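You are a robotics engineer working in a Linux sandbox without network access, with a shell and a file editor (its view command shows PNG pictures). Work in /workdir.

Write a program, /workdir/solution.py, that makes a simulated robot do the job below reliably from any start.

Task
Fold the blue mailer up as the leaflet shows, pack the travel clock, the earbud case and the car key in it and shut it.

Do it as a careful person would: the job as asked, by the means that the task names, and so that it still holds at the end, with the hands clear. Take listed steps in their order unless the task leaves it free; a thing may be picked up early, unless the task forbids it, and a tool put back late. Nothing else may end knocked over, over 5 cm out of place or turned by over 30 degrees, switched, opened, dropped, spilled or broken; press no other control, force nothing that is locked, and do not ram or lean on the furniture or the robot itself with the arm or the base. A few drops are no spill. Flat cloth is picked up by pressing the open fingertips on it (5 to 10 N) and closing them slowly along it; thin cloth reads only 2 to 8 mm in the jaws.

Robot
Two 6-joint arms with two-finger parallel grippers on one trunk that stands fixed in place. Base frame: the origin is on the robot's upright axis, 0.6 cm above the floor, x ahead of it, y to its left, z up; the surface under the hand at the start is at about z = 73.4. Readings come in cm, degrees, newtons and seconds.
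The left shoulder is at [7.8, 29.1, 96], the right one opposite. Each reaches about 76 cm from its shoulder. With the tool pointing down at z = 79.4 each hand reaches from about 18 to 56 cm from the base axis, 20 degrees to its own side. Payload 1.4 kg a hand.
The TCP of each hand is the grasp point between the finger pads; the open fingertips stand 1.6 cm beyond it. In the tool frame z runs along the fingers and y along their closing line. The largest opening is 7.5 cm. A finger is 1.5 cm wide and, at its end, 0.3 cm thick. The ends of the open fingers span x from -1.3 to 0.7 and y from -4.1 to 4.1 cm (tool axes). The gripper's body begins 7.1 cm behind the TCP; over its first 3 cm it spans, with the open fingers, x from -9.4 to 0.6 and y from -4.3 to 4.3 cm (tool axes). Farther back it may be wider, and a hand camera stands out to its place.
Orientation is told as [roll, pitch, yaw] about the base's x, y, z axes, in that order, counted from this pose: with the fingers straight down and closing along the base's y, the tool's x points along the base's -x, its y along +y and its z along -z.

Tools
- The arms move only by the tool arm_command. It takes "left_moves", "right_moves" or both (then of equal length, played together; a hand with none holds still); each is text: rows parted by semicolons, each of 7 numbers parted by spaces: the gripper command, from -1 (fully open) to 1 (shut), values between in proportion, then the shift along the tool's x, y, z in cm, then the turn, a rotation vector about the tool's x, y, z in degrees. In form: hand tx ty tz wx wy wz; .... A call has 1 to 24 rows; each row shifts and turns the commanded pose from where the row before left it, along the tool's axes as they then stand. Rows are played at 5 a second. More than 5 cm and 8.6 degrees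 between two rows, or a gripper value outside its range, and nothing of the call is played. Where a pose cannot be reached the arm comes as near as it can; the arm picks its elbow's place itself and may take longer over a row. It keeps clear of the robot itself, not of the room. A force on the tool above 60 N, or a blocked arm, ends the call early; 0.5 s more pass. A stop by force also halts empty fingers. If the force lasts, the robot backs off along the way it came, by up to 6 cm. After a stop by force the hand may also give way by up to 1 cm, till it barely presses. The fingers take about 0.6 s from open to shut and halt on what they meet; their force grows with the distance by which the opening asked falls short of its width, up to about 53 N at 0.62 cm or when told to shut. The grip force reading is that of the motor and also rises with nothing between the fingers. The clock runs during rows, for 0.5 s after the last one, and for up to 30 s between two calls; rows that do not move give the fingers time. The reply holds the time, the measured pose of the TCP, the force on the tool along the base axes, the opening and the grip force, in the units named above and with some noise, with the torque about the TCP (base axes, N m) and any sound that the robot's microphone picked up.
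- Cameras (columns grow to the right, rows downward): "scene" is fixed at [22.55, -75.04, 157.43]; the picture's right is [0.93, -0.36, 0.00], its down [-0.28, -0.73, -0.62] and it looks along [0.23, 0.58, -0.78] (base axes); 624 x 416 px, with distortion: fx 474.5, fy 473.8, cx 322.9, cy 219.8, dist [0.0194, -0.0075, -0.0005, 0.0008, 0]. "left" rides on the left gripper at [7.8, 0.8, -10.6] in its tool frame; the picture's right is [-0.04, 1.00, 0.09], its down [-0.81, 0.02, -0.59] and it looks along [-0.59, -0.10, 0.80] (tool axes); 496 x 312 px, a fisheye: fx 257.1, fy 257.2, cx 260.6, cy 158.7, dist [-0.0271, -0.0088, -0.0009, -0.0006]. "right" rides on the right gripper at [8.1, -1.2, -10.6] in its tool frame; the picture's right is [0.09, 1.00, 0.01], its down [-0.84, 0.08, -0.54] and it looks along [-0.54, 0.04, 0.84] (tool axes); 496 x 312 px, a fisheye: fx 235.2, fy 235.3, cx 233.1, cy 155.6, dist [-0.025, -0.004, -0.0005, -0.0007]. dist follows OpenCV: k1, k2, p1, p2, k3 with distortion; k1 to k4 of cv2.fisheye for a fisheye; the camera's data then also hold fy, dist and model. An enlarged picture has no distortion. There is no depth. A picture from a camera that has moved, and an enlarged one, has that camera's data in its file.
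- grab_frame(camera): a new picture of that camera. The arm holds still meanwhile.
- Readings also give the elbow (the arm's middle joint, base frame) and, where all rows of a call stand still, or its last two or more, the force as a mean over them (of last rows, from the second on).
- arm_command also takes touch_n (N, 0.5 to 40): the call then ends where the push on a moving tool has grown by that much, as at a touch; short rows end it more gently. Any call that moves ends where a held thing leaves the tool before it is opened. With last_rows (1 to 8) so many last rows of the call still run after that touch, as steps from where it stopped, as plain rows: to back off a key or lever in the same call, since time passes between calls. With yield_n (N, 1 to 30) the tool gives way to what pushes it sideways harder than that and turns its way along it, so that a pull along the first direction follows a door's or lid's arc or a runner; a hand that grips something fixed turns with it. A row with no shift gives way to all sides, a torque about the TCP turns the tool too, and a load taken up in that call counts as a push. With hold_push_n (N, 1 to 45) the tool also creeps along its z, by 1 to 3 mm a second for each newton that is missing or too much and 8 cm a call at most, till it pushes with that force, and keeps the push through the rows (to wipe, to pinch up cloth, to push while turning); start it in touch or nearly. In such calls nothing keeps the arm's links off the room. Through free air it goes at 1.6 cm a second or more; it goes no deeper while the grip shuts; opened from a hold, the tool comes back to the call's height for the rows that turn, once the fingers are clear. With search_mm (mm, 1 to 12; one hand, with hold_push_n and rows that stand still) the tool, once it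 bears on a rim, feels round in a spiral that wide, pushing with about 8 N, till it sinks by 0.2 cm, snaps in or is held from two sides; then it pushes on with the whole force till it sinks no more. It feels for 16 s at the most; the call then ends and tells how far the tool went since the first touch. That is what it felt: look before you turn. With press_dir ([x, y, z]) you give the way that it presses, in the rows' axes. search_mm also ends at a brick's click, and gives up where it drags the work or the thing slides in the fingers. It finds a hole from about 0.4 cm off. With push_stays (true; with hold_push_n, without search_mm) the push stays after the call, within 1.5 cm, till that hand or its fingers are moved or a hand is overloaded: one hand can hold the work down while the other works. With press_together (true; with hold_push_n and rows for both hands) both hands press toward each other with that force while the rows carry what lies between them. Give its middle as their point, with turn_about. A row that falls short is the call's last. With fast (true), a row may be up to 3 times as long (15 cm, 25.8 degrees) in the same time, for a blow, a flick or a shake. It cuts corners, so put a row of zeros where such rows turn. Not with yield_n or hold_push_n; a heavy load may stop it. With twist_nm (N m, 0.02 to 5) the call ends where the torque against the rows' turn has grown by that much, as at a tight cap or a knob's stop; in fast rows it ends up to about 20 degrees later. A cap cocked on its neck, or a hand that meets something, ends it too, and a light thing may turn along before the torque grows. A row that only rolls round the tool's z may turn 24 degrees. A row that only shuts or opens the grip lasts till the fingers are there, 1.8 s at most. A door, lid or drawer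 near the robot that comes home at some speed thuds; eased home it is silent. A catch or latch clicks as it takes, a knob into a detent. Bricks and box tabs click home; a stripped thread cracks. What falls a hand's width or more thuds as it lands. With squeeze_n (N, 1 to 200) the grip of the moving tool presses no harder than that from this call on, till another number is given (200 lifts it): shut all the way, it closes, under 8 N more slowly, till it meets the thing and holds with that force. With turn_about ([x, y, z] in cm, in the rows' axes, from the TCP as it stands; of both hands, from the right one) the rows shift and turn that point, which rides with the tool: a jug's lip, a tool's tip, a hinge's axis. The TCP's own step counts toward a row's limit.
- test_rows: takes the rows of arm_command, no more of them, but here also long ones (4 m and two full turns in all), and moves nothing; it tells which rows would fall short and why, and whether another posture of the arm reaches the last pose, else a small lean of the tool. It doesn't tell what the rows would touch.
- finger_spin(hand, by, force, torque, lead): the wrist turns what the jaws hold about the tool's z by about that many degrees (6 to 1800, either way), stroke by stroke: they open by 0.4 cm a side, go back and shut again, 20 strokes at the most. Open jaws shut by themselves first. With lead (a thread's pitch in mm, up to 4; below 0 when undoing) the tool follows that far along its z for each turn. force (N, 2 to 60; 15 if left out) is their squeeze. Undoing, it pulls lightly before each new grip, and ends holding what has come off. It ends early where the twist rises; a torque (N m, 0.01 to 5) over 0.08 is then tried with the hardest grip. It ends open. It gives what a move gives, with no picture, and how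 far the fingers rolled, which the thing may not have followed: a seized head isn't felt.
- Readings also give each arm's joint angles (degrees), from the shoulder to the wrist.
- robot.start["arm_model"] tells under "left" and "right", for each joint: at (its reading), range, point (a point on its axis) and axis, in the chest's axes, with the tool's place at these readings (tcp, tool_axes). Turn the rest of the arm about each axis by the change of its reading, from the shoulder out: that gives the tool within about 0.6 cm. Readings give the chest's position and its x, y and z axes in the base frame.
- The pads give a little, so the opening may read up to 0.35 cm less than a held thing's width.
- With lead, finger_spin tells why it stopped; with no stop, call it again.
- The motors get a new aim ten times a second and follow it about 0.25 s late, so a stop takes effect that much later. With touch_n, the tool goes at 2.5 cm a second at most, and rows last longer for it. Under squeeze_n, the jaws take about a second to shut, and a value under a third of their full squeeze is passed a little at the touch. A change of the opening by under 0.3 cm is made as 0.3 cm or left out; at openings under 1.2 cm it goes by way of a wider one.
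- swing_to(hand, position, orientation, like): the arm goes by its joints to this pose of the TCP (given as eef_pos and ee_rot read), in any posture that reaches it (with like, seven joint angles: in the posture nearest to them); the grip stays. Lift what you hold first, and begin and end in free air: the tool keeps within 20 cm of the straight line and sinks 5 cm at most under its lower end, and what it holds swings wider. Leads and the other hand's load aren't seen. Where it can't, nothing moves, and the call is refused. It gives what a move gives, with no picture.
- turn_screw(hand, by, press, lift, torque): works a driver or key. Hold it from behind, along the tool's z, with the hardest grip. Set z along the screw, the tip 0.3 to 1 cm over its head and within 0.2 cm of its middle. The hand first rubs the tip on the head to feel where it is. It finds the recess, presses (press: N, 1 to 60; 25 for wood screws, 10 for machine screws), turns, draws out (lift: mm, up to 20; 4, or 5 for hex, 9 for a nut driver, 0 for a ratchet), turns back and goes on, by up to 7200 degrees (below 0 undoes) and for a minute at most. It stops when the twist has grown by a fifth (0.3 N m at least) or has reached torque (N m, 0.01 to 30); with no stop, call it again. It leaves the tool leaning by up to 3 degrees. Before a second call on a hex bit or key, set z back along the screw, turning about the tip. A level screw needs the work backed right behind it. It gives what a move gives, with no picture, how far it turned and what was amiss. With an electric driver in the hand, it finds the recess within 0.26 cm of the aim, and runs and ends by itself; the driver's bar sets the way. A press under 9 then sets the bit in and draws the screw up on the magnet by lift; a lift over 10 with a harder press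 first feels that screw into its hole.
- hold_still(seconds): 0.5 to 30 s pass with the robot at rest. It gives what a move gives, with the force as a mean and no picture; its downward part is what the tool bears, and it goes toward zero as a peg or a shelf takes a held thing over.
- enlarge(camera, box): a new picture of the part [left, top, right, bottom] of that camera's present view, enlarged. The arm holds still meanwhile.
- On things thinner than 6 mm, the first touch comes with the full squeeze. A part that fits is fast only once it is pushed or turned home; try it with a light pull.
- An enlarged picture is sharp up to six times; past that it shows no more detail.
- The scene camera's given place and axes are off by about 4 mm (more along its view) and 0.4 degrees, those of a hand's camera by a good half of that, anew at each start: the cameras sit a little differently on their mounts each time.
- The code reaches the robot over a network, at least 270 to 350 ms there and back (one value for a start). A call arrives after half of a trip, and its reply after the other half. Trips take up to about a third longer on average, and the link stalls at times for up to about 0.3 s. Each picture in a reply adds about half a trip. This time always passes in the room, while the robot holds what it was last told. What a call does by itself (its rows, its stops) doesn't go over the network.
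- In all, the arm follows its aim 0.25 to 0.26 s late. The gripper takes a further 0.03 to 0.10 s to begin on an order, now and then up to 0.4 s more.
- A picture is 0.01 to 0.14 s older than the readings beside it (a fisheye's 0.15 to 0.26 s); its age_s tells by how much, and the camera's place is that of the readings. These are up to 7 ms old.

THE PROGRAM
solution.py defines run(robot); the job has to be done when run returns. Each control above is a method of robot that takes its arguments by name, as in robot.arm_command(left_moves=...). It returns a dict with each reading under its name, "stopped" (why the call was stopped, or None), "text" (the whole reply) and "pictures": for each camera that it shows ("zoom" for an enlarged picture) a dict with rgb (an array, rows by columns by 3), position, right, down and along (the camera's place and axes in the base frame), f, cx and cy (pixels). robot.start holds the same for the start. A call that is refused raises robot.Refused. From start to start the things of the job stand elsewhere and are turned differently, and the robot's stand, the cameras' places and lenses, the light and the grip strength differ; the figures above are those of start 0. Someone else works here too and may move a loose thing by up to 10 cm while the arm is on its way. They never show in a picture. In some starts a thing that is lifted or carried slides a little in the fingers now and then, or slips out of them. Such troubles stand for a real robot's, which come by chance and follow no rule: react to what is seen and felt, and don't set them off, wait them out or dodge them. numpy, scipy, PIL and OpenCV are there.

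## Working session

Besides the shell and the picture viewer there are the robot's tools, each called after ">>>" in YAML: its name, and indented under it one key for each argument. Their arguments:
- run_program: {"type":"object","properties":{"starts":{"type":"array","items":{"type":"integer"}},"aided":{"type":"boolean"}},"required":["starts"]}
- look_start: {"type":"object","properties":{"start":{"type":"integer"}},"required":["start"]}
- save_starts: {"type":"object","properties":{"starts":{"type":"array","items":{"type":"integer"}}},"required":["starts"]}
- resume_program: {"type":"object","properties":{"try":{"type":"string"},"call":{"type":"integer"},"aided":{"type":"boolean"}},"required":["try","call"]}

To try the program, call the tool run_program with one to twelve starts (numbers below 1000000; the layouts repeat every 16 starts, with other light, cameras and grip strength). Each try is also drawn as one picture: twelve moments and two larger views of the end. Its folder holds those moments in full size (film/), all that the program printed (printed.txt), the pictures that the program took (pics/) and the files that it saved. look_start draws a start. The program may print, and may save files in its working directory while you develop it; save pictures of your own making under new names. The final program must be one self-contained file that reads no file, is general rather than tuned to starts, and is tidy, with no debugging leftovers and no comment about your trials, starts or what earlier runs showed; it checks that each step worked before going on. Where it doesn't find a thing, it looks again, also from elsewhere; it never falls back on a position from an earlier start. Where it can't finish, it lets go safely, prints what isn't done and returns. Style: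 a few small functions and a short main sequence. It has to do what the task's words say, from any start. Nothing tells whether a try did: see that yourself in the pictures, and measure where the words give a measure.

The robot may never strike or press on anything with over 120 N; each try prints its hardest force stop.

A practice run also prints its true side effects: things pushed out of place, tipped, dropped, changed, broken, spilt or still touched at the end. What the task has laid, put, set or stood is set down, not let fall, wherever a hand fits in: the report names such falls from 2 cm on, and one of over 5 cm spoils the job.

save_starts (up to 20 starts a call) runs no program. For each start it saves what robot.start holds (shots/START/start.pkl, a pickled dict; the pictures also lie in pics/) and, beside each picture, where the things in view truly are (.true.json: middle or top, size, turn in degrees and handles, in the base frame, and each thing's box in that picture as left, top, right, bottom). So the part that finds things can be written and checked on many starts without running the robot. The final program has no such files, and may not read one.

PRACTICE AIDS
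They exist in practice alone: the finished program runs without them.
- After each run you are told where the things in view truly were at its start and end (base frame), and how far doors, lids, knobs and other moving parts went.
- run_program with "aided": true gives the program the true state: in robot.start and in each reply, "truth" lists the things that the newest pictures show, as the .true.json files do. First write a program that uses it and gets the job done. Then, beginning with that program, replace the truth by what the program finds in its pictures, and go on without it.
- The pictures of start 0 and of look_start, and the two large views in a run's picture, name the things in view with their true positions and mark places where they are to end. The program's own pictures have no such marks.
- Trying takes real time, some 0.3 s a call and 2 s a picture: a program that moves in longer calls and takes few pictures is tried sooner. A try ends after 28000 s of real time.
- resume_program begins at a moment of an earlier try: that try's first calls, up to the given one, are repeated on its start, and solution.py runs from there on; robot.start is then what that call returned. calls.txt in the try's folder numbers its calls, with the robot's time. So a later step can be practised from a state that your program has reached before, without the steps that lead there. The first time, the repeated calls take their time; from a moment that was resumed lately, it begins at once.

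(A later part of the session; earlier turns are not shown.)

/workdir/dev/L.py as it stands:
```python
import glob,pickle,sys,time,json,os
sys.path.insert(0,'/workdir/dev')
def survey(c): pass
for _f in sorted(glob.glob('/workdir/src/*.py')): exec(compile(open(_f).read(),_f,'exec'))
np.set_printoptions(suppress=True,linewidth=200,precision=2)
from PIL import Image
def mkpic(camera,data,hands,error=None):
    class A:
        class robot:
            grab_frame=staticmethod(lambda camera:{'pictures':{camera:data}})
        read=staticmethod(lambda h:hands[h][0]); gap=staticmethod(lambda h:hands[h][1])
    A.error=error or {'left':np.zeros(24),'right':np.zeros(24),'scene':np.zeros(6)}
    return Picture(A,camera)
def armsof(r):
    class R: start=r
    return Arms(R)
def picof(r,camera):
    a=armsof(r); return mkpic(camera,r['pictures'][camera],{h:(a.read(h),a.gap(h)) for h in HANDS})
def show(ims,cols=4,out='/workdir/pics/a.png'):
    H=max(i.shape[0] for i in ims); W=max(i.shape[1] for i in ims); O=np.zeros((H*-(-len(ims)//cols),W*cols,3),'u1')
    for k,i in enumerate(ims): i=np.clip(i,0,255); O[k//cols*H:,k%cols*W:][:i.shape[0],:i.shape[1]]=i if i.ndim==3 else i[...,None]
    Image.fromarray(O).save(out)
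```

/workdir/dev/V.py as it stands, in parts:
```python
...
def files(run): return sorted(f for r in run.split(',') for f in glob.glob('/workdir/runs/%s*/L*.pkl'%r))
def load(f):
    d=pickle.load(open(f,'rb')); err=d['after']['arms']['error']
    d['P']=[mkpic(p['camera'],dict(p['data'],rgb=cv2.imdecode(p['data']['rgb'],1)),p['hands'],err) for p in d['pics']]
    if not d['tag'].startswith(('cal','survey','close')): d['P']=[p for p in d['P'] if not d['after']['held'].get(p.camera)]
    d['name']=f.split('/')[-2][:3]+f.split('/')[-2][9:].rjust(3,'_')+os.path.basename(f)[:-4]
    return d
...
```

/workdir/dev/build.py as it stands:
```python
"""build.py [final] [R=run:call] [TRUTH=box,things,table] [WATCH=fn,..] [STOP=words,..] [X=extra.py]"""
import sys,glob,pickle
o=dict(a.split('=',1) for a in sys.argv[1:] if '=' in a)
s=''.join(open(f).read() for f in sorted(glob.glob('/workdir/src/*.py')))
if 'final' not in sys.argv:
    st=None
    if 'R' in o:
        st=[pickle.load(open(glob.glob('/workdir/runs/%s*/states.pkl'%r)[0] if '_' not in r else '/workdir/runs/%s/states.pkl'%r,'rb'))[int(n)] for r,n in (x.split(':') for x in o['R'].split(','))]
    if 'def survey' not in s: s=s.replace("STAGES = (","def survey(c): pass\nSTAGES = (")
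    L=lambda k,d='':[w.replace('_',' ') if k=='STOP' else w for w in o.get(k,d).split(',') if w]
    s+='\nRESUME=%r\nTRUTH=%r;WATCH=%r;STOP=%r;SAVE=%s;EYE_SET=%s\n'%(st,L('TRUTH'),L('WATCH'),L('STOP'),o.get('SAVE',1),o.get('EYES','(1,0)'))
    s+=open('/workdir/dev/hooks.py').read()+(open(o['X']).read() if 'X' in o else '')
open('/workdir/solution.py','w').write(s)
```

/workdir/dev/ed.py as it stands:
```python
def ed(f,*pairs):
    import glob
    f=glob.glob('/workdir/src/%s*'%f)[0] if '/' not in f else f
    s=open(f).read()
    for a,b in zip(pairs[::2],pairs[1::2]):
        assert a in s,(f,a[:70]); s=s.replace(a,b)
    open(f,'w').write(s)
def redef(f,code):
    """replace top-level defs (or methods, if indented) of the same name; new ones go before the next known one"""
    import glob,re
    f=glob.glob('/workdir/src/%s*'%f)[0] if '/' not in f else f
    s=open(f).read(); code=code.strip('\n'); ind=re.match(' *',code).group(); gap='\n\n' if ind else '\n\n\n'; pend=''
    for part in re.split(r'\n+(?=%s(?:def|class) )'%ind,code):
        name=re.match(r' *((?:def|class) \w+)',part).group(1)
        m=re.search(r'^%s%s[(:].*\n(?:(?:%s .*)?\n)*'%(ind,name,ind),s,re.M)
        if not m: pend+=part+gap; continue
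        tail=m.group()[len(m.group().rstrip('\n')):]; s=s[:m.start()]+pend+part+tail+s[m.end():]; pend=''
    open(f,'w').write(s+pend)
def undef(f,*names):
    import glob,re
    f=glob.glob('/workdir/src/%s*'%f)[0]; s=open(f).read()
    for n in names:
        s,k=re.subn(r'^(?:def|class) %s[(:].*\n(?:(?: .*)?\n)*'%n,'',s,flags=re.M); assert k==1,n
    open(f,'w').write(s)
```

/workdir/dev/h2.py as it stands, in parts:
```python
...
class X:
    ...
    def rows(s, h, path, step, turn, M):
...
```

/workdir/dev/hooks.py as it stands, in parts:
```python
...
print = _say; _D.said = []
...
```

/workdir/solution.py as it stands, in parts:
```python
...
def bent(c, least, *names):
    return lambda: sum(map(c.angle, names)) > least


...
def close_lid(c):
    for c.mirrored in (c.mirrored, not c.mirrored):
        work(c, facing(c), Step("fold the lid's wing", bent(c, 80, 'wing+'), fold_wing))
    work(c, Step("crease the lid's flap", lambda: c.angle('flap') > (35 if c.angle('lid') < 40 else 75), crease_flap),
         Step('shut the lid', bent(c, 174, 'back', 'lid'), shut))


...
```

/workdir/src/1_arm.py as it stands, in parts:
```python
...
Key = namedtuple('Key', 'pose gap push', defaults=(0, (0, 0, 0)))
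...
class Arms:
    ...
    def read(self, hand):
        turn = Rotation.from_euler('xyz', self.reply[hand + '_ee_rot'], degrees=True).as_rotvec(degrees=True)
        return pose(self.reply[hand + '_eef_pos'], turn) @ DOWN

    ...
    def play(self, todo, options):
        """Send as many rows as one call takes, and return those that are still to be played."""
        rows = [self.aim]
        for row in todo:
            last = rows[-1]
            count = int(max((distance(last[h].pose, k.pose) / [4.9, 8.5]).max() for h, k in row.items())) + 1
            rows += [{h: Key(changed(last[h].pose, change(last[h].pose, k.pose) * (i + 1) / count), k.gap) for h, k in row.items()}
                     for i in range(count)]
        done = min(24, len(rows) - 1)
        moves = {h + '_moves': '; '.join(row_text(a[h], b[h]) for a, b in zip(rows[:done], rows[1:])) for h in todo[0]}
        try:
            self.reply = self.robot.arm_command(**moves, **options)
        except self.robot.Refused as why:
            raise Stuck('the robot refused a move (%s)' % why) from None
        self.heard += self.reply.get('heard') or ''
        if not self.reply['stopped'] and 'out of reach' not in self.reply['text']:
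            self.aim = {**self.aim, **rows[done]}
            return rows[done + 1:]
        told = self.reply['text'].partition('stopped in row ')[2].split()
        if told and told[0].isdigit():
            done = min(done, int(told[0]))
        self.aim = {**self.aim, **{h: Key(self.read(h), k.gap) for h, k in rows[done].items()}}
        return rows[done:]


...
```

```bash
cd /workdir; python3 - <<'E'
import re,glob,numpy as np
for f in sorted(glob.glob('runs/093*/detail.txt')+glob.glob('runs/084*/detail.txt')):
    log=[l for l in open(f.replace('detail','log')) if '!!' in l and 'heard' not in l[:30]]
    for l in open(f):
        if 'let_go' in l:
            lag=np.array(re.search(r'lag \[(.*?)\]',l).group(1).split(),float); n=int(l.split()[0][1:])
            if np.abs(lag[:3]).max()>.55 or np.abs(lag[3:]).max()>2:
                prev=[x.strip()[:110] for x in log if int(x.split()[1][1:])<n]
                print(f[5:16],n,l.split()[2],lag,'|',prev[-1] if prev else '')
E
grep -h "!!" runs/093*/log.txt runs/084*/log.txt | sed -E 's/#[0-9]+//; s/row [0-9]+/row/g; s/(left|right) hand/hand/' | cut -c1-130 | sort | uniq -c | sort -rn
```

```text
084_start0/ 481 right [ 1.2  0.7  0.4  1.9 -3.   0.2] | !! #466 stopped in row 3 (left hand): the held thing left the tool; the commanded pose is now the measured o [
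084_start0/ 540 right [-0.3 -0.2 -0.8 -0.5  1.7  0.7] | !! #539 stopped in row 9 (right hand): the force on the tool passed its limit at 60 N (the readings are from [
084_start0/ 548 left [ 1.6 -0.6  0.3 -1.6 -4.7  1.7] | !! #539 stopped in row 9 (right hand): the force on the tool passed its limit at 60 N (the readings are from [
084_start1/ 497 right [ 0.8  0.4  0.2  1.9 -1.2 -0.7] | !! #486 stopped in row 10 (left hand): the held thing left the tool; the commanded pose is now the measured  [
084_start10 436 left [ 1.1 -0.6  0.5 -2.7 -3.7 -0.4] | !! #425 stopped in row 5 (right hand): the held thing left the tool; the commanded pose is now the measured  [
084_start10 791 left [-0.1 -0.5 -0.7  0.2 -0.3 -0.2] | !! #425 stopped in row 5 (right hand): the held thing left the tool; the commanded pose is now the measured  [
084_start11 544 left [ 0.7 -0.4  0.4 -1.9 -2.2  0.1] | !! #522 stopped in row 10 (right hand): the held thing left the tool; the commanded pose is now the measured [
084_start11 611 right [ 0.5  0.4  0.3  2.1 -1.4 -0.5] | !! #596 stopped in row 10 (left hand): the held thing left the tool; the commanded pose is now the measured  [
084_start12 558 right [ 0.4  0.6  0.3  3.  -1.   1.7] | !! #544 stopped in row 5 (left hand): the held thing left the tool; the commanded pose is now the measured o [
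084_start2/ 434 left [ 1.7 -0.5  0.6 -2.7 -4.3  0.6] | !! #421 stopped in row 7 (right hand): the held thing left the tool; the commanded pose is now the measured  [
084_start2/ 501 right [ 1.   0.4  0.4  2.1 -2.5 -0.6] | !! #489 stopped in row 5 (left hand): the held thing left the tool; the commanded pose is now the measured o [
084_start4/ 538 right [ 0.6  0.2  0.5  2.2 -1.7 -0.5] | !! #527 stopped in row 10 (left hand): the held thing left the tool; the commanded pose is now the measured  [
084_start5/ 513 right [ 0.9  0.3  0.3  1.8 -2.8  0.2] | !! #502 stopped in row 7 (left hand): the held thing left the tool; the commanded pose is now the measured o [
084_start5/ 603 left [ 1.1 -0.6  0.7 -3.2 -2.7  0.8] | !! #582 stopped in row 8 (right hand): the held thing left the tool; the commanded pose is now the measured  [
084_start6/ 550 left [ 1.3 -0.6  0.5 -1.9 -3.7  0.3] | !! #539 stopped in row 1 (right hand): the held thing left the tool; the commanded pose is now the measured  [
084_start7/ 475 right [ 1.4  0.6  0.6  1.9 -4.3 -1.2] | !! #463 stopped in row 8 (left hand): the held thing left the tool; the commanded pose is now the measured o [
084_start9/ 571 left [ 0.6 -0.4  0.4 -2.2 -1.4  0.3] | !! #556 stopped in row 10 (right hand): the held thing left the tool; the commanded pose is now the measured [
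093_start16 414 right [ 0.6  0.   0.1  1.8 -1.5  0. ] | !! #399 stopped in row 16 (left hand): the held thing left the tool; the commanded pose is now the measured  [
093_start18 467 left [ 0.5 -0.4  0.3 -2.2 -1.2 -0.2] | !! #452 stopped in row 16 (right hand): the held thing left the tool; the commanded pose is now the measured [
093_start18 549 right [ 0.7  0.6  0.3  2.3 -1.7 -0.7] | !! #534 stopped in row 17 (left hand): the held thing left the tool; the commanded pose is now the measured  [
093_start19 481 right [ 0.5  0.6  0.2  2.3 -1.1  0.4] | !! #462 stopped in row 8 (left hand): the held thing left the tool; the commanded pose is now the measured o [
093_start20 559 right [ 0.7  0.3  0.4  1.3 -1.1 -0.1] | !! #548 stopped in row 16 (left hand): the held thing left the tool; the commanded pose is now the measured  [
093_start21 515 right [ 0.7  0.3  0.2  0.8 -1.6 -0. ] | !! #504 stopped in row 16 (left hand): the held thing left the tool; the commanded pose is now the measured  [
093_start21 578 left [ 0.5 -0.4  0.5 -2.2 -1.5  0.2] | !! #567 stopped in row 17 (right hand): the held thing left the tool; the commanded pose is now the measured [
093_start23 511 right [ 0.5  0.4  0.3  2.3 -1.9  0.1] | !! #495 stopped in row 17 (left hand): the held thing left the tool; the commanded pose is now the measured  [
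093_start23 574 left [ 0.4 -0.5  0.4 -2.4 -1.1  0.3] | !! #563 stopped in row 17 (right hand): the held thing left the tool; the commanded pose is now the measured [
093_start24 345 right [-0.3  0.6  0.3  0.4 -0.4  0.1] | 
093_start26 499 right [ 0.4  0.7  0.5  2.3 -1.7 -0.4] | !! #489 stopped in row 1 (left hand): the held thing left the tool; the commanded pose is now the measured o [
093_start28 318 left [-0.5 -0.   1.6 -2.3  3.7  0.1] | !! #316 stopped in row 5 (right hand): the force on the tool passed its limit at 60 N (the readings are from [
093_start28 513 right [ 0.5  0.5  0.4  2.3 -1.   0.1] | !! #498 stopped in row 17 (left hand): the held thing left the tool; the commanded pose is now the measured  [
093_start28 580 left [ 0.6 -0.4  0.2 -2.2 -1.   1. ] | !! #565 stopped in row 16 (right hand): the held thing left the tool; the commanded pose is now the measured [
093_start30 450 right [ 0.6  0.4  0.4  2.3 -1.2  0.3] | !! #436 stopped in row 17 (left hand): the held thing left the tool; the commanded pose is now the measured  [
093_start31 333 left [-0.  -0.6  1.6 -3.5  3.2 -0.1] | !! #331 stopped in row 5 (right hand): the force on the tool passed its limit at 60 N (the readings are from [
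093_start31 517 left [ 1.3  0.1  0.5  0.1 -0.5  0.2] | !! #516  ["left hand out of reach, approached as far as the arm can: row 1 (row 1: the arm can't take that pos
093_start31 562 right [ 1.2  0.5  0.3  1.7 -3.3 -0.7] | !! #543 stopped in row 6 (left hand): the held thing left the tool; the commanded pose is now the measured o [
093_start31 630 left [ 0.6 -0.5  0.2 -1.6 -1.1 -0. ] | !! #615 stopped in row 17 (right hand): the held thing left the tool; the commanded pose is now the measured [
     39    !!   ['heard: click, click']
     19    !!  stopped in row (hand): the held thing left the tool; the commanded pose is now the measured  []
     10    !!  stopped in row (hand): the held thing left the tool; the commanded pose is now the measured []
      9    !!  stopped in row (hand): the held thing left the tool; the commanded pose is now the measured o []
      4    !!  stopped in row (hand): the held thing left the tool; the commanded pose is now the measured  ['heard: click, click']
      3    !!  stopped in row (hand): the force on the tool passed its limit at 60 N (the readings are from []
      2    !!  stopped in row (hand): the held thing left the tool; the commanded pose is now the measured ['heard: click, click']
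      2    !!  stopped in row (hand): the force on the tool changed by as much as was asked; the commanded []
      2    !!  stopped in row (hand): the force on the tool changed by as much as was asked; the commanded  []
      1    !!  stopped in row (hand): the held thing left the tool; the commanded pose is now the measured o ['heard: click, click']
      1    !!  stopped in row (hand): the force on the tool passed its limit at 60 N (the readings are fro []
      1    !!  stopped in row (hand): the force on the tool changed by as much as was asked; the commanded p []
      1    !!   ['the left forearm leant on something, up to 5 N']
      1    !!   ['hand out of reach, approached as far as the arm can: row (row: joint 4 at its end (1 is at the shoulder); short by 1.5 c
      1    !!   ['hand out of reach, approached as far as the arm can: row (row: joint 4 at its end (1 is at the shoulder); short by 0.8 c
      1    !!   ["hand out of reach, approached as far as the arm can: row (row: the arm can't take that pose from this posture; short by 
```

```bash
cd /workdir/dev; python3 - <<'E'
from ed import *
ed('1_arm', """        self.aim = {**self.aim, **{h: Key(self.read(h), k.gap) for h, k in rows[done].items()}}
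        return rows[done:]
""", """        rest = [{**self.aim, **row} if self.reply['stopped'] else row for row in rows[done:]]  # a stop halts both arms
        self.aim = {**self.aim, **{h: Key(self.read(h), k.gap) for h, k in rest[0].items()}}
        return rest
""")
E
cat > t3.py <<'E'
from V import *
for f in files('084,085,086,087,088,089,090,091,092,093'):
    if 'shut' not in f: continue
    d=pickle.load(open(f,'rb')); t=d['truth']['angles']; a=d['after']['angles']
    if t.get('lid',0)>60: print(f[14:26],d['n'],'true %.1f %.1f %.1f'%tuple(t.get(k,0) for k in('back','lid','flap')),'est %.1f %.1f %.1f'%tuple(a[k] for k in('back','lid','flap')),'sum %.1f / %.1f'%(t.get('back',91)+t['lid'],a['back']+a['lid']))
E
OMP_NUM_THREADS=1 python3 t3.py
```

```text
084_start0/L 816 true 91.2 91.1 88.5 est 91.5 89.0 87.5 sum 182.3 / 180.5
084_start1/L 716 true 91.2 91.0 88.6 est 91.5 89.1 87.4 sum 182.2 / 180.6
084_start11/ 814 true 91.2 91.1 88.5 est 92.0 90.0 87.0 sum 182.3 / 182.0
084_start12/ 843 true 91.2 87.9 91.7 est 92.0 87.1 88.2 sum 179.1 / 179.1
084_start13/ 802 true 91.2 88.1 91.5 est 92.0 86.6 88.0 sum 179.3 / 178.6
084_start5/L 809 true 90.9 89.8 89.8 est 90.0 90.0 85.0 sum 180.7 / 180.0
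084_start7/L 745 true 91.2 87.3 92.2 est 90.5 88.5 86.5 sum 178.5 / 179.0
084_start9/L 845 true 91.2 90.7 89.0 est 91.5 88.7 87.0 sum 181.9 / 180.2
093_start16/ 738 true 91.2 91.1 88.5 est 90.5 91.5 86.5 sum 182.3 / 182.0
093_start18/ 794 true 91.2 91.1 88.5 est 90.5 91.0 87.0 sum 182.3 / 181.5
093_start19/ 792 true 91.2 91.1 88.5 est 91.0 90.0 86.5 sum 182.3 / 181.0
093_start20/ 824 true 91.2 91.1 88.5 est 91.0 91.0 87.5 sum 182.3 / 182.0
093_start21/ 793 true 91.1 80.3 97.7 est 92.0 80.0 89.0 sum 171.4 / 172.0
093_start21/ 812 true 90.8 84.7 94.4 est 92.0 85.0 88.5 sum 175.5 / 177.0
093_start23/ 787 true 91.2 91.1 88.5 est 88.5 91.5 83.5 sum 182.3 / 180.0
093_start24/ 744 true 91.2 82.6 96.1 est 91.0 83.5 88.5 sum 173.8 / 174.5
093_start26/ 747 true 91.1 91.2 88.4 est 91.0 89.0 87.0 sum 182.3 / 180.0
093_start28/ 793 true 91.2 91.1 88.5 est 92.0 89.4 86.1 sum 182.3 / 181.4
093_start30/ 729 true 91.2 91.1 88.5 est 91.5 89.7 86.0 sum 182.3 / 181.2
093_start31/ 920 true 91.2 91.1 88.5 est 90.5 89.5 85.5 sum 182.3 / 180.0
```

```bash
cd /workdir/dev; python3 - <<'E'
from ed import *
ed('9_main', "bent(c, 174, 'back', 'lid')", "bent(c, 178, 'back', 'lid')")
E
head -13 x_f.py > x_g.py; tail -6 x_g.py; python3 build.py X=x_g.py WATCH=unpin,crease_back,shut && python3 -m py_compile ../solution.py && echo ok; df -h /workdir | tail -1
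```

```text
          *[x for h in (c.hand('r'), c.hand('l')) for x in ((m * apply(inv(t['box']) @ c.arms.pose(h), TIP)).round(1), np.round(r[h + '_ft_force']))], r[c.hand('r') + '_finger_gap'], 's2', (apply(inv(t['box'] @ fold('flap', dict(back=g('back'), lid=g('lid'), flap=g('flap')))) @ c.arms.pose(c.hand('r')), TIP + [0, m[0] * r[c.hand('r') + '_finger_gap'] / 2, 0]) - [0, 23.67, 0])[1:].round(1) if np.isfinite(e[1]) else '')
_follow = Cell.follow
def _df(c, role, *keys):
    for k in keys:
        _follow(c, role, k); pk(c, '%s%s' % (role, apply(k.pose, TIP)[1:].round(1)))
Cell.follow = _df
ok
/dev/vda        252G  8.7G   73G  11% /
```

>>> run_program:
  starts: [32,33,34,35,36,37,38,39,41,43,45,47]
  aided: true

```text
start 32: the program ran to its end; ended at 1442 s after 774 calls; force stops 0; side effects: none; picture: runs/096_start32/film.png
truly, at the start (base frame, cm): blue mailer middle [46.4, -9.7, 73.6], turned -19.0 degrees; travel clock middle [44.8, -46.6, 74.3], turned -26.0 degrees; blue mailer inside top [46.5, -9.3, 73.7], turned -19.0 degrees; earbud case middle [61.3, 28.1, 74.4], turned 6.0 degrees; car key middle [39.0, 36.4, 74.3], turned -29.0 degrees; blue mailer left front ear middle [32.0, -14.1, 73.6], turned to -0.0 degrees (shut 90.0, open 0.0); blue mailer left inner wall middle [27.6, -3.2, 73.6], turned to 0.0 degrees (shut 90.0, open 0.0); blue mailer left back ear middle [37.9, 2.7, 73.6], turned to 0.0 degrees (shut 90.0, open 0.0); blue mailer left outer wall middle [34.1, -5.4, 73.6], turned to -0.0 degrees (shut 90.0, open 0.0); blue mailer left wall top middle [30.8, -4.3, 73.6], turned to -0.0 degrees (shut 90.0, open 0.0); blue mailer left lid wing middle [41.9, 10.9, 73.6], turned to 0.0 degrees (shut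 90.0, open 0.0); blue mailer front wall middle [43.4, -18.2, 73.6], turned to 0.0 degrees (shut 90.0, open 0.0); blue mailer back wall middle [49.4, -1.1, 73.6], turned to -0.0 degrees (shut 90.0, open 0.0); blue mailer lid middle [52.3, 7.3, 73.6], turned to -0.0 degrees (shut 90.0, open 0.0); blue mailer right front ear middle [54.9, -22.1, 73.6], turned to -0.0 degrees (shut 90.0, open 0.0); blue mailer tuck flap middle [55.0, 15.3, 73.6], turned to -0.0 degrees (shut 90.0, open 0.0)
truly, at the end (base frame, cm): blue mailer left wall top middle [40.4, 10.3, 79.9], turned to 81.9 degrees (shut 90.0, open 0.0); blue mailer right wall top middle [40.6, -8.8, 79.9], turned to 82.6 degrees (shut 90.0, open 0.0); blue mailer left outer wall middle [40.4, 10.6, 76.8], turned to 89.6 degrees (shut 90.0, open 0.0); blue mailer right outer wall middle [40.6, -9.1, 76.8], turned to 89.6 degrees (shut 90.0, open 0.0); blue mailer left lid wing middle [40.5, 9.4, 77.3], turned to 91.6 degrees (shut 90.0, open 0.0); blue mailer left inner wall middle [40.4, 9.9, 76.9], turned to 97.4 degrees (shut 90.0, open 0.0); blue mailer right lid wing middle [40.7, -7.8, 77.3], turned to 92.4 degrees (shut 90.0, open 0.0); blue mailer right inner wall middle [40.6, -8.4, 76.9], turned to 96.7 degrees (shut 90.0, open 0.0); blue mailer lid middle [40.6, 0.8, 79.6], turned to 91.1 degrees (shut 90.0, open 0.0); blue mailer front wall middle [34.6, 0.7, 76.7], turned to 89.2 degrees (shut 90.0, open 0.0); blue mailer tuck flap middle [34.9, 0.7, 76.6], turned to 88.5 degrees (shut 90.0, open 0.0); blue mailer back wall middle [46.4, 0.8, 76.7], turned to 91.2 degrees (shut 90.0, open 0.0)
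truly, parts that move: blue mailer left front ear turns from 90 (shut) to 0 (open) degrees: -0 at the start, -0 to 164.6 on the way, 89.5 at the end; blue mailer left inner wall turns from 90 (shut) to 0 (open) degrees: 0 at the start, 0 to 100.3 on the way, 97.4 at the end; blue mailer left back ear turns from 90 (shut) to 0 (open) degrees: 0 at the start, -78.9 to 162.5 on the way, 89.5 at the end; blue mailer left outer wall turns from 90 (shut) to 0 (open) degrees: -0 at the start, -0 to 90.4 on the way, 89.6 at the end; blue mailer left wall top turns from 90 (shut) to 0 (open) degrees: -0 at the start, -1.8 to 99.2 on the way, 81.9 at the end; blue mailer left lid wing turns from 90 (shut) to 0 (open) degrees: 0 at the start, 0 to 172 on the way, 91.6 at the end; blue mailer front wall turns from 90 (shut) to 0 (open) degrees: 0 at the start, 0 to 91.2 on the way, 89.2 at the end; blue mailer back wall turns from 90 (shut) to 0 (open) degrees: -0 at the start, -0 to 161.9 on the way, 91.2 at the end
The mailer is folded, packed and shut.

start 33: the program ran to its end; ended at 1399 s after 757 calls; force stops 0; side effects: none; picture: runs/096_start33/film.png
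truly, at the start (base frame, cm): blue mailer middle [38.7, 1.2, 74.9], turned 134.0 degrees; travel clock middle [47.5, 41.3, 75.7], turned -116.0 degrees; blue mailer inside top [38.4, 0.9, 75.0], turned 134.0 degrees; earbud case middle [32.5, 33.0, 75.9], turned -58.0 degrees; car key middle [49.3, -26.0, 75.6], turned 49.0 degrees; blue mailer back wall middle [32.2, -5.1, 74.9], turned to -0.0 degrees (shut 90.0, open 0.0); blue mailer right front ear middle [36.7, 16.1, 74.9], turned to -0.0 degrees (shut 90.0, open 0.0); blue mailer lid middle [25.8, -11.3, 74.9], turned to -0.0 degrees (shut 90.0, open 0.0); blue mailer right wall top middle [27.3, 13.0, 74.9], turned to 0.0 degrees (shut 90.0, open 0.0); blue mailer left back ear middle [40.8, -13.8, 74.9], turned to 0.0 degrees (shut 90.0, open 0.0); blue mailer right inner wall middle [24.9, 15.5, 74.9], turned to 0.0 degrees (shut 90.0, open 0.0); blue mailer right outer wall middle [29.7, 10.5, 74.9], turned to -0.0 degrees (shut 90.0, open 0.0); blue mailer left lid wing middle [33.5, -19.3, 74.9], turned to 0.0 degrees (shut 90.0, open 0.0); blue mailer right back ear middle [23.9, 3.7, 74.9], turned to 0.0 degrees (shut 90.0, open 0.0); blue mailer right lid wing middle [18.1, -3.4, 74.9], turned to 0.0 degrees (shut 90.0, open 0.0); blue mailer tuck flap middle [19.7, -17.2, 74.9], turned to -0.0 degrees (shut 90.0, open 0.0)
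truly, at the end (base frame, cm): blue mailer middle [40.3, -1.2, 74.9], turned -95.0 degrees; blue mailer right wall top middle [39.5, -10.7, 81.2], turned to 81.9 degrees (shut 90.0, open 0.0); blue mailer left wall top middle [41.1, 8.3, 81.2], turned to 81.9 degrees (shut 90.0, open 0.0); blue mailer right outer wall middle [39.5, -11.0, 78.1], turned to 89.6 degrees (shut 90.0, open 0.0); blue mailer right lid wing middle [39.7, -9.8, 78.6], turned to 92.1 degrees (shut 90.0, open 0.0); blue mailer right inner wall middle [39.6, -10.3, 78.2], turned to 97.4 degrees (shut 90.0, open 0.0); blue mailer left outer wall middle [41.1, 8.6, 78.1], turned to 89.6 degrees (shut 90.0, open 0.0); blue mailer left lid wing middle [41.0, 7.4, 78.6], turned to 92.1 degrees (shut 90.0, open 0.0); blue mailer left inner wall middle [41.0, 7.9, 78.2], turned to 97.3 degrees (shut 90.0, open 0.0); blue mailer lid middle [40.3, -1.2, 81.0], turned to 91.1 degrees (shut 90.0, open 0.0); blue mailer front wall middle [34.4, -0.7, 78.0], turned to 89.2 degrees (shut 90.0, open 0.0); blue mailer tuck flap middle [34.7, -0.7, 77.9], turned to 88.5 degrees (shut 90.0, open 0.0); blue mailer back wall middle [46.1, -1.7, 78.1], turned to 91.2 degrees (shut 90.0, open 0.0)
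truly, parts that move: blue mailer back wall turns from 90 (shut) to 0 (open) degrees: -0 at the start, -0.1 to 161.9 on the way, 91.2 at the end; blue mailer right front ear turns from 90 (shut) to 0 (open) degrees: -0 at the start, -0 to 164 on the way, 89.5 at the end; blue mailer lid turns from 90 (shut) to 0 (open) degrees: -0 at the start, -34.3 to 91.1 on the way, 91.1 at the end; blue mailer right wall top turns from 90 (shut) to 0 (open) degrees: 0 at the start, 0 to 86.6 on the way, 81.9 at the end; blue mailer left back ear turns from 90 (shut) to 0 (open) degrees: 0 at the start, -78.9 to 169.3 on the way, 89.5 at the end; blue mailer right inner wall turns from 90 (shut) to 0 (open) degrees: 0 at the start, 0 to 103.9 on the way, 97.4 at the end; blue mailer right outer wall turns from 90 (shut) to 0 (open) degrees: -0 at the start, -0 to 90.4 on the way, 89.6 at the end; blue mailer left lid wing turns from 90 (shut) to 0 (open) degrees: 0 at the start, -0.6 to 172 on the way, 92.1 at the end
The mailer is folded, packed and shut.

start 34: the program ran to its end; ended at 1413 s after 786 calls; force stops 0; side effects: none; picture: runs/096_start34/film.png
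truly, at the start (base frame, cm): blue mailer middle [41.0, -8.5, 74.6], turned 156.0 degrees; travel clock middle [41.0, 29.2, 75.3], turned 43.0 degrees; blue mailer inside top [40.8, -8.8, 74.7], turned 156.0 degrees; earbud case middle [32.4, -47.2, 75.4], turned -59.0 degrees; car key middle [48.2, 14.0, 75.3], turned 43.0 degrees; blue mailer lid middle [33.6, -24.8, 74.6], turned to -0.0 degrees (shut 90.0, open 0.0); blue mailer back wall middle [37.2, -16.7, 74.6], turned to -0.0 degrees (shut 90.0, open 0.0); blue mailer right lid wing middle [23.5, -20.4, 74.6], turned to 0.0 degrees (shut 90.0, open 0.0); blue mailer right back ear middle [26.2, -11.6, 74.6], turned to 0.0 degrees (shut 90.0, open 0.0); blue mailer tuck flap middle [30.1, -32.6, 74.6], turned to -0.0 degrees (shut 90.0, open 0.0); blue mailer left lid wing middle [43.6, -29.4, 74.6], turned to 0.0 degrees (shut 90.0, open 0.0); blue mailer left back ear middle [48.3, -21.6, 74.6], turned to 0.0 degrees (shut 90.0, open 0.0); blue mailer right front ear middle [33.6, 4.6, 74.6], turned to -0.0 degrees (shut 90.0, open 0.0); blue mailer right inner wall middle [22.8, -0.3, 74.6], turned to 0.0 degrees (shut 90.0, open 0.0); blue mailer right wall top middle [25.9, -1.7, 74.6], turned to 0.0 degrees (shut 90.0, open 0.0); blue mailer right outer wall middle [29.1, -3.1, 74.6], turned to -0.0 degrees (shut 90.0, open 0.0)
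truly, at the end (base frame, cm): blue mailer middle [40.5, 0.1, 74.6], turned -93.0 degrees; blue mailer right wall top middle [40.1, -9.4, 81.0], turned to 76.9 degrees (shut 90.0, open 0.0); blue mailer left wall top middle [40.9, 9.7, 80.9], turned to 81.7 degrees (shut 90.0, open 0.0); blue mailer right outer wall middle [40.0, -9.7, 77.7], turned to 89.7 degrees (shut 90.0, open 0.0); blue mailer right inner wall middle [40.1, -9.0, 77.9], turned to 102.3 degrees (shut 90.0, open 0.0); blue mailer left lid wing middle [40.9, 8.8, 78.3], turned to 91.9 degrees (shut 90.0, open 0.0); blue mailer left outer wall middle [40.9, 10.0, 77.7], turned to 89.6 degrees (shut 90.0, open 0.0); blue mailer left inner wall middle [40.9, 9.3, 77.9], turned to 97.6 degrees (shut 90.0, open 0.0); blue mailer lid middle [40.5, 0.1, 80.6], turned to 91.1 degrees (shut 90.0, open 0.0); blue mailer front wall middle [34.6, 0.4, 77.7], turned to 89.2 degrees (shut 90.0, open 0.0); blue mailer tuck flap middle [34.9, 0.4, 77.6], turned to 88.5 degrees (shut 90.0, open 0.0); blue mailer back wall middle [46.3, -0.1, 77.7], turned to 91.2 degrees (shut 90.0, open 0.0)
truly, parts that move: blue mailer lid turns from 90 (shut) to 0 (open) degrees: -0 at the start, -33.4 to 91.1 on the way, 91.1 at the end; blue mailer back wall turns from 90 (shut) to 0 (open) degrees: -0 at the start, -0 to 161.6 on the way, 91.2 at the end; blue mailer right lid wing turns from 90 (shut) to 0 (open) degrees: 0 at the start, 0 to 172 on the way, 91.8 at the end; blue mailer right back ear turns from 90 (shut) to 0 (open) degrees: 0 at the start, -78.9 to 165.5 on the way, 89.5 at the end; blue mailer tuck flap turns from 90 (shut) to 0 (open) degrees: -0 at the start, -41.1 to 110.1 on the way, 88.5 at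 the end; blue mailer left lid wing turns from 90 (shut) to 0 (open) degrees: 0 at the start, 0 to 172 on the way, 91.9 at the end; blue mailer left back ear turns from 90 (shut) to 0 (open) degrees: 0 at the start, -78.9 to 172 on the way, 89.5 at the end; blue mailer right front ear turns from 90 (shut) to 0 (open) degrees: -0 at the start, -0 to 162 on the way, 89.5 at the end
The mailer is folded, packed and shut.

start 35: the program ran to its end; ended at 1437 s after 795 calls; force stops 0; side effects: none; picture: runs/096_start35/film.png
truly, at the start (base frame, cm): blue mailer middle [35.9, 3.2, 74.3], turned -28.0 degrees; travel clock middle [57.9, 32.2, 75.0], turned 135.0 degrees; blue mailer inside top [36.1, 3.6, 74.5], turned -28.0 degrees; earbud case middle [42.0, -22.6, 75.2], turned 22.0 degrees; car key middle [37.5, 34.1, 75.0], turned -110.0 degrees; blue mailer front wall middle [31.7, -4.7, 74.3], turned to 0.0 degrees (shut 90.0, open 0.0); blue mailer left front ear middle [21.0, 1.1, 74.3], turned to -0.0 degrees (shut 90.0, open 0.0); blue mailer left outer wall middle [24.5, 9.4, 74.3], turned to -0.0 degrees (shut 90.0, open 0.0); blue mailer right front ear middle [42.4, -10.4, 74.3], turned to -0.0 degrees (shut 90.0, open 0.0); blue mailer left wall top middle [21.4, 11.0, 74.3], turned to -0.0 degrees (shut 90.0, open 0.0); blue mailer left inner wall middle [18.4, 12.7, 74.3], turned to -0.0 degrees (shut 90.0, open 0.0); blue mailer right outer wall middle [47.4, -3.0, 74.3], turned to -0.0 degrees (shut 90.0, open 0.0); blue mailer back wall middle [40.2, 11.2, 74.3], turned to -0.0 degrees (shut 90.0, open 0.0); blue mailer left back ear middle [29.5, 16.8, 74.3], turned to 0.0 degrees (shut 90.0, open 0.0); blue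 mailer right wall top middle [50.5, -4.6, 74.3], turned to 0.0 degrees (shut 90.0, open 0.0); blue mailer right back ear middle [50.8, 5.3, 74.3], turned to 0.0 degrees (shut 90.0, open 0.0)
truly, at the end (base frame, cm): blue mailer right wall top middle [41.0, -9.5, 80.7], turned to 81.4 degrees (shut 90.0, open 0.0); blue mailer left wall top middle [40.1, 9.6, 80.7], turned to 81.6 degrees (shut 90.0, open 0.0); blue mailer right front ear middle [37.7, -9.6, 77.4], turned to 89.5 degrees (shut 90.0, open 0.0); blue mailer left front ear middle [36.8, 9.4, 77.4], turned to 89.5 degrees (shut 90.0, open 0.0); blue mailer right outer wall middle [41.1, -9.8, 77.5], turned to 89.6 degrees (shut 90.0, open 0.0); blue mailer right lid wing middle [41.1, -8.5, 78.1], turned to 92.6 degrees (shut 90.0, open 0.0); blue mailer left outer wall middle [40.1, 9.9, 77.5], turned to 89.6 degrees (shut 90.0, open 0.0); blue mailer right inner wall middle [41.0, -9.1, 77.6], turned to 97.9 degrees (shut 90.0, open 0.0); blue mailer left lid wing middle [40.2, 8.6, 78.1], turned to 92.2 degrees (shut 90.0, open 0.0); blue mailer left inner wall middle [40.1, 9.2, 77.6], turned to 97.7 degrees (shut 90.0, open 0.0); blue mailer lid middle [40.6, 0.0, 80.4], turned to 91.1 degrees (shut 90.0, open 0.0); blue mailer front wall middle [34.6, -0.2, 77.5], turned to 89.2 degrees (shut 90.0, open 0.0); blue mailer tuck flap middle [34.9, -0.2, 77.4], turned to 88.5 degrees (shut 90.0, open 0.0); blue mailer back wall middle [46.4, 0.3, 77.5], turned to 91.2 degrees (shut 90.0, open 0.0)
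truly, parts that move: blue mailer front wall turns from 90 (shut) to 0 (open) degrees: 0 at the start, 0 to 91.1 on the way, 89.2 at the end; blue mailer left front ear turns from 90 (shut) to 0 (open) degrees: -0 at the start, -0 to 165.2 on the way, 89.5 at the end; blue mailer left outer wall turns from 90 (shut) to 0 (open) degrees: -0 at the start, -0 to 90.4 on the way, 89.6 at the end; blue mailer right front ear turns from 90 (shut) to 0 (open) degrees: -0 at the start, -0 to 165.1 on the way, 89.5 at the end; blue mailer left wall top turns from 90 (shut) to 0 (open) degrees: -0 at the start, -0 to 99.6 on the way, 81.6 at the end; blue mailer left inner wall turns from 90 (shut) to 0 (open) degrees: -0 at the start, -0 to 108.9 on the way, 97.7 at the end; blue mailer right outer wall turns from 90 (shut) to 0 (open) degrees: -0 at the start, -0 to 90.4 on the way, 89.6 at the end; blue mailer back wall turns from 90 (shut) to 0 (open) degrees: -0 at the start, -0 to 162 on the way, 91.2 at the end
The mailer is folded, packed and shut.

start 36: the program ran to its end; ended at 1458 s after 769 calls; force stops 0; side effects: none; picture: runs/096_start36/film.png
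truly, at the start (base frame, cm): blue mailer middle [35.0, -4.7, 74.8], turned -98.0 degrees; travel clock middle [38.6, -32.9, 75.5], turned 42.0 degrees; blue mailer inside top [35.4, -4.7, 74.9], turned -98.0 degrees; earbud case middle [41.7, 24.9, 75.7], turned -108.0 degrees; car key middle [32.5, 30.9, 75.5], turned 95.0 degrees; blue mailer right outer wall middle [33.2, -17.6, 74.8], turned to -0.0 degrees (shut 90.0, open 0.0); blue mailer left front ear middle [27.8, 8.5, 74.8], turned to -0.0 degrees (shut 90.0, open 0.0); blue mailer right wall top middle [32.8, -21.0, 74.8], turned to 0.0 degrees (shut 90.0, open 0.0); blue mailer left wall top middle [37.2, 11.7, 74.8], turned to 0.0 degrees (shut 90.0, open 0.0); blue mailer left outer wall middle [36.7, 8.2, 74.8], turned to -0.0 degrees (shut 90.0, open 0.0); blue mailer right back ear middle [42.2, -17.9, 74.8], turned to 0.0 degrees (shut 90.0, open 0.0); blue mailer left inner wall middle [37.7, 15.1, 74.8], turned to 0.0 degrees (shut 90.0, open 0.0); blue mailer right inner wall middle [32.3, -24.4, 74.8], turned to 0.0 degrees (shut 90.0, open 0.0); blue mailer right front ear middle [24.5, -15.5, 74.8], turned to -0.0 degrees (shut 90.0, open 0.0); blue mailer back wall middle [44.0, -5.9, 74.8], turned to -0.0 degrees (shut 90.0, open 0.0); blue mailer left back ear middle [45.5, 6.1, 74.8], turned to 0.0 degrees (shut 90.0, open 0.0)
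truly, at the end (base frame, cm): blue mailer middle [40.9, -0.3, 74.8], turned -90.0 degrees; travel clock middle [41.6, -0.5, 75.8], turned 89.0 degrees; blue mailer inside top [41.3, -0.3, 74.9], turned -90.0 degrees; earbud case middle [41.2, 4.2, 76.0], turned -91.0 degrees; car key middle [41.8, -4.8, 75.8], turned 89.0 degrees; blue mailer left wall top middle [40.9, 9.2, 81.1], turned to 80.7 degrees (shut 90.0, open 0.0); blue mailer left inner wall middle [40.9, 8.8, 78.1], turned to 98.6 degrees (shut 90.0, open 0.0); blue mailer left outer wall middle [40.9, 9.5, 77.9], turned to 89.6 degrees (shut 90.0, open 0.0); blue mailer front wall middle [35.0, -0.3, 77.9], turned to 90.0 degrees (shut 90.0, open 0.0); blue mailer left lid wing middle [48.3, 10.7, 86.7], turned to -0.9 degrees (shut 90.0, open 0.0); blue mailer back wall middle [46.9, -0.3, 77.9], turned to 89.5 degrees (shut 90.0, open 0.0); blue mailer lid middle [48.3, -0.3, 86.6], turned to -13.5 degrees (shut 90.0, open 0.0); blue mailer right wall top middle [40.9, -9.9, 81.1], turned to 81.7 degrees (shut 90.0, open 0.0); blue mailer right inner wall middle [40.9, -9.5, 78.1], turned to 97.6 degrees (shut 90.0, open 0.0); blue mailer tuck flap middle [50.5, -0.3, 94.9], turned to -4.1 degrees (shut 90.0, open 0.0); blue mailer right outer wall middle [40.9, -10.2, 77.9], turned to 89.6 degrees (shut 90.0, open 0.0)
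truly, parts that move: blue mailer right outer wall turns from 90 (shut) to 0 (open) degrees: -0 at the start, -0 to 90.4 on the way, 89.6 at the end; blue mailer left front ear turns from 90 (shut) to 0 (open) degrees: -0 at the start, -0 to 165.3 on the way, 89.5 at the end; blue mailer right wall top turns from 90 (shut) to 0 (open) degrees: 0 at the start, -1.4 to 95.1 on the way, 81.7 at the end; blue mailer left wall top turns from 90 (shut) to 0 (open) degrees: 0 at the start, -2.5 to 82 on the way, 80.7 at the end; blue mailer left outer wall turns from 90 (shut) to 0 (open) degrees: -0 at the start, -0 to 90.4 on the way, 89.6 at the end; blue mailer right back ear turns from 90 (shut) to 0 (open) degrees: 0 at the start, -78.9 to 162.6 on the way, 89.5 at the end; blue mailer left inner wall turns from 90 (shut) to 0 (open) degrees: 0 at the start, 0 to 112.1 on the way, 98.6 at the end; blue mailer right inner wall turns from 90 (shut) to 0 (open) degrees: 0 at the start, 0 to 109.5 on the way, 97.6 at the end
Stopped: the mailer cannot be made out. Not done: shut the lid.

start 37: the program ran to its end; ended at 1492 s after 821 calls; force stops 0; side effects: none; picture: runs/096_start37/film.png
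truly, at the start (base frame, cm): blue mailer middle [40.4, 3.4, 74.9], turned 67.0 degrees; travel clock middle [33.0, 50.4, 75.6], turned -67.0 degrees; blue mailer inside top [40.1, 3.5, 75.0], turned 67.0 degrees; earbud case middle [56.9, -20.5, 75.8], turned -88.0 degrees; car key middle [33.3, 37.8, 75.6], turned 10.0 degrees; blue mailer right lid wing middle [28.0, 20.5, 74.9], turned to 0.0 degrees (shut 90.0, open 0.0); blue mailer right back ear middle [36.9, 18.0, 74.9], turned to 0.0 degrees (shut 90.0, open 0.0); blue mailer lid middle [23.9, 10.3, 74.9], turned to -0.0 degrees (shut 90.0, open 0.0); blue mailer right wall top middle [46.8, 18.6, 74.9], turned to 0.0 degrees (shut 90.0, open 0.0); blue mailer right outer wall middle [45.4, 15.4, 74.9], turned to -0.0 degrees (shut 90.0, open 0.0); blue mailer right inner wall middle [48.1, 21.8, 74.9], turned to 0.0 degrees (shut 90.0, open 0.0); blue mailer back wall middle [32.1, 6.9, 74.9], turned to -0.0 degrees (shut 90.0, open 0.0); blue mailer tuck flap middle [16.0, 13.5, 74.9], turned to -0.0 degrees (shut 90.0, open 0.0); blue mailer left inner wall middle [32.8, -15.0, 74.9], turned to 0.0 degrees (shut 90.0, open 0.0); blue mailer left wall top middle [34.1, -11.8, 74.9], turned to 0.0 degrees (shut 90.0, open 0.0); blue mailer right front ear middle [53.3, 11.1, 74.9], turned to -0.0 degrees (shut 90.0, open 0.0)
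truly, at the end (base frame, cm): blue mailer middle [40.2, 0.7, 74.9], turned -85.0 degrees; blue mailer left wall top middle [39.3, 10.2, 81.2], turned to 81.8 degrees (shut 90.0, open 0.0); blue mailer right wall top middle [41.1, -8.8, 81.2], turned to 81.1 degrees (shut 90.0, open 0.0); blue mailer left outer wall middle [39.3, 10.5, 78.1], turned to 89.6 degrees (shut 90.0, open 0.0); blue mailer left lid wing middle [39.5, 9.3, 78.6], turned to 91.7 degrees (shut 90.0, open 0.0); blue mailer left inner wall middle [39.4, 9.8, 78.2], turned to 97.4 degrees (shut 90.0, open 0.0); blue mailer right outer wall middle [41.1, -9.1, 78.1], turned to 89.6 degrees (shut 90.0, open 0.0); blue mailer right inner wall middle [41.1, -8.4, 78.2], turned to 98.2 degrees (shut 90.0, open 0.0); blue mailer lid middle [40.3, 0.7, 81.0], turned to 91.5 degrees (shut 90.0, open 0.0); blue mailer front wall middle [34.3, 0.2, 78.0], turned to 89.4 degrees (shut 90.0, open 0.0); blue mailer tuck flap middle [34.6, 0.2, 77.9], turned to 88.1 degrees (shut 90.0, open 0.0); blue mailer back wall middle [46.0, 1.3, 78.1], turned to 90.8 degrees (shut 90.0, open 0.0)
truly, parts that move: blue mailer right lid wing turns from 90 (shut) to 0 (open) degrees: 0 at the start, 0 to 172 on the way, 92.1 at the end; blue mailer right back ear turns from 90 (shut) to 0 (open) degrees: 0 at the start, -78.8 to 172 on the way, 89.5 at the end; blue mailer lid turns from 90 (shut) to 0 (open) degrees: -0 at the start, -32.9 to 91.5 on the way, 91.5 at the end; blue mailer right wall top turns from 90 (shut) to 0 (open) degrees: 0 at the start, 0 to 92 on the way, 81.1 at the end; blue mailer right outer wall turns from 90 (shut) to 0 (open) degrees: -0 at the start, -0.3 to 89.8 on the way, 89.6 at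 the end; blue mailer right inner wall turns from 90 (shut) to 0 (open) degrees: 0 at the start, 0 to 99.2 on the way, 98.2 at the end; blue mailer back wall turns from 90 (shut) to 0 (open) degrees: -0 at the start, -0.1 to 161.5 on the way, 90.8 at the end; blue mailer tuck flap turns from 90 (shut) to 0 (open) degrees: -0 at the start, -50.7 to 104.7 on the way, 88.1 at the end
The mailer is folded, packed and shut.

start 38: the program ran to its end; ended at 1439 s after 741 calls; force stops 0; side effects: none; picture: runs/096_start38/film.png
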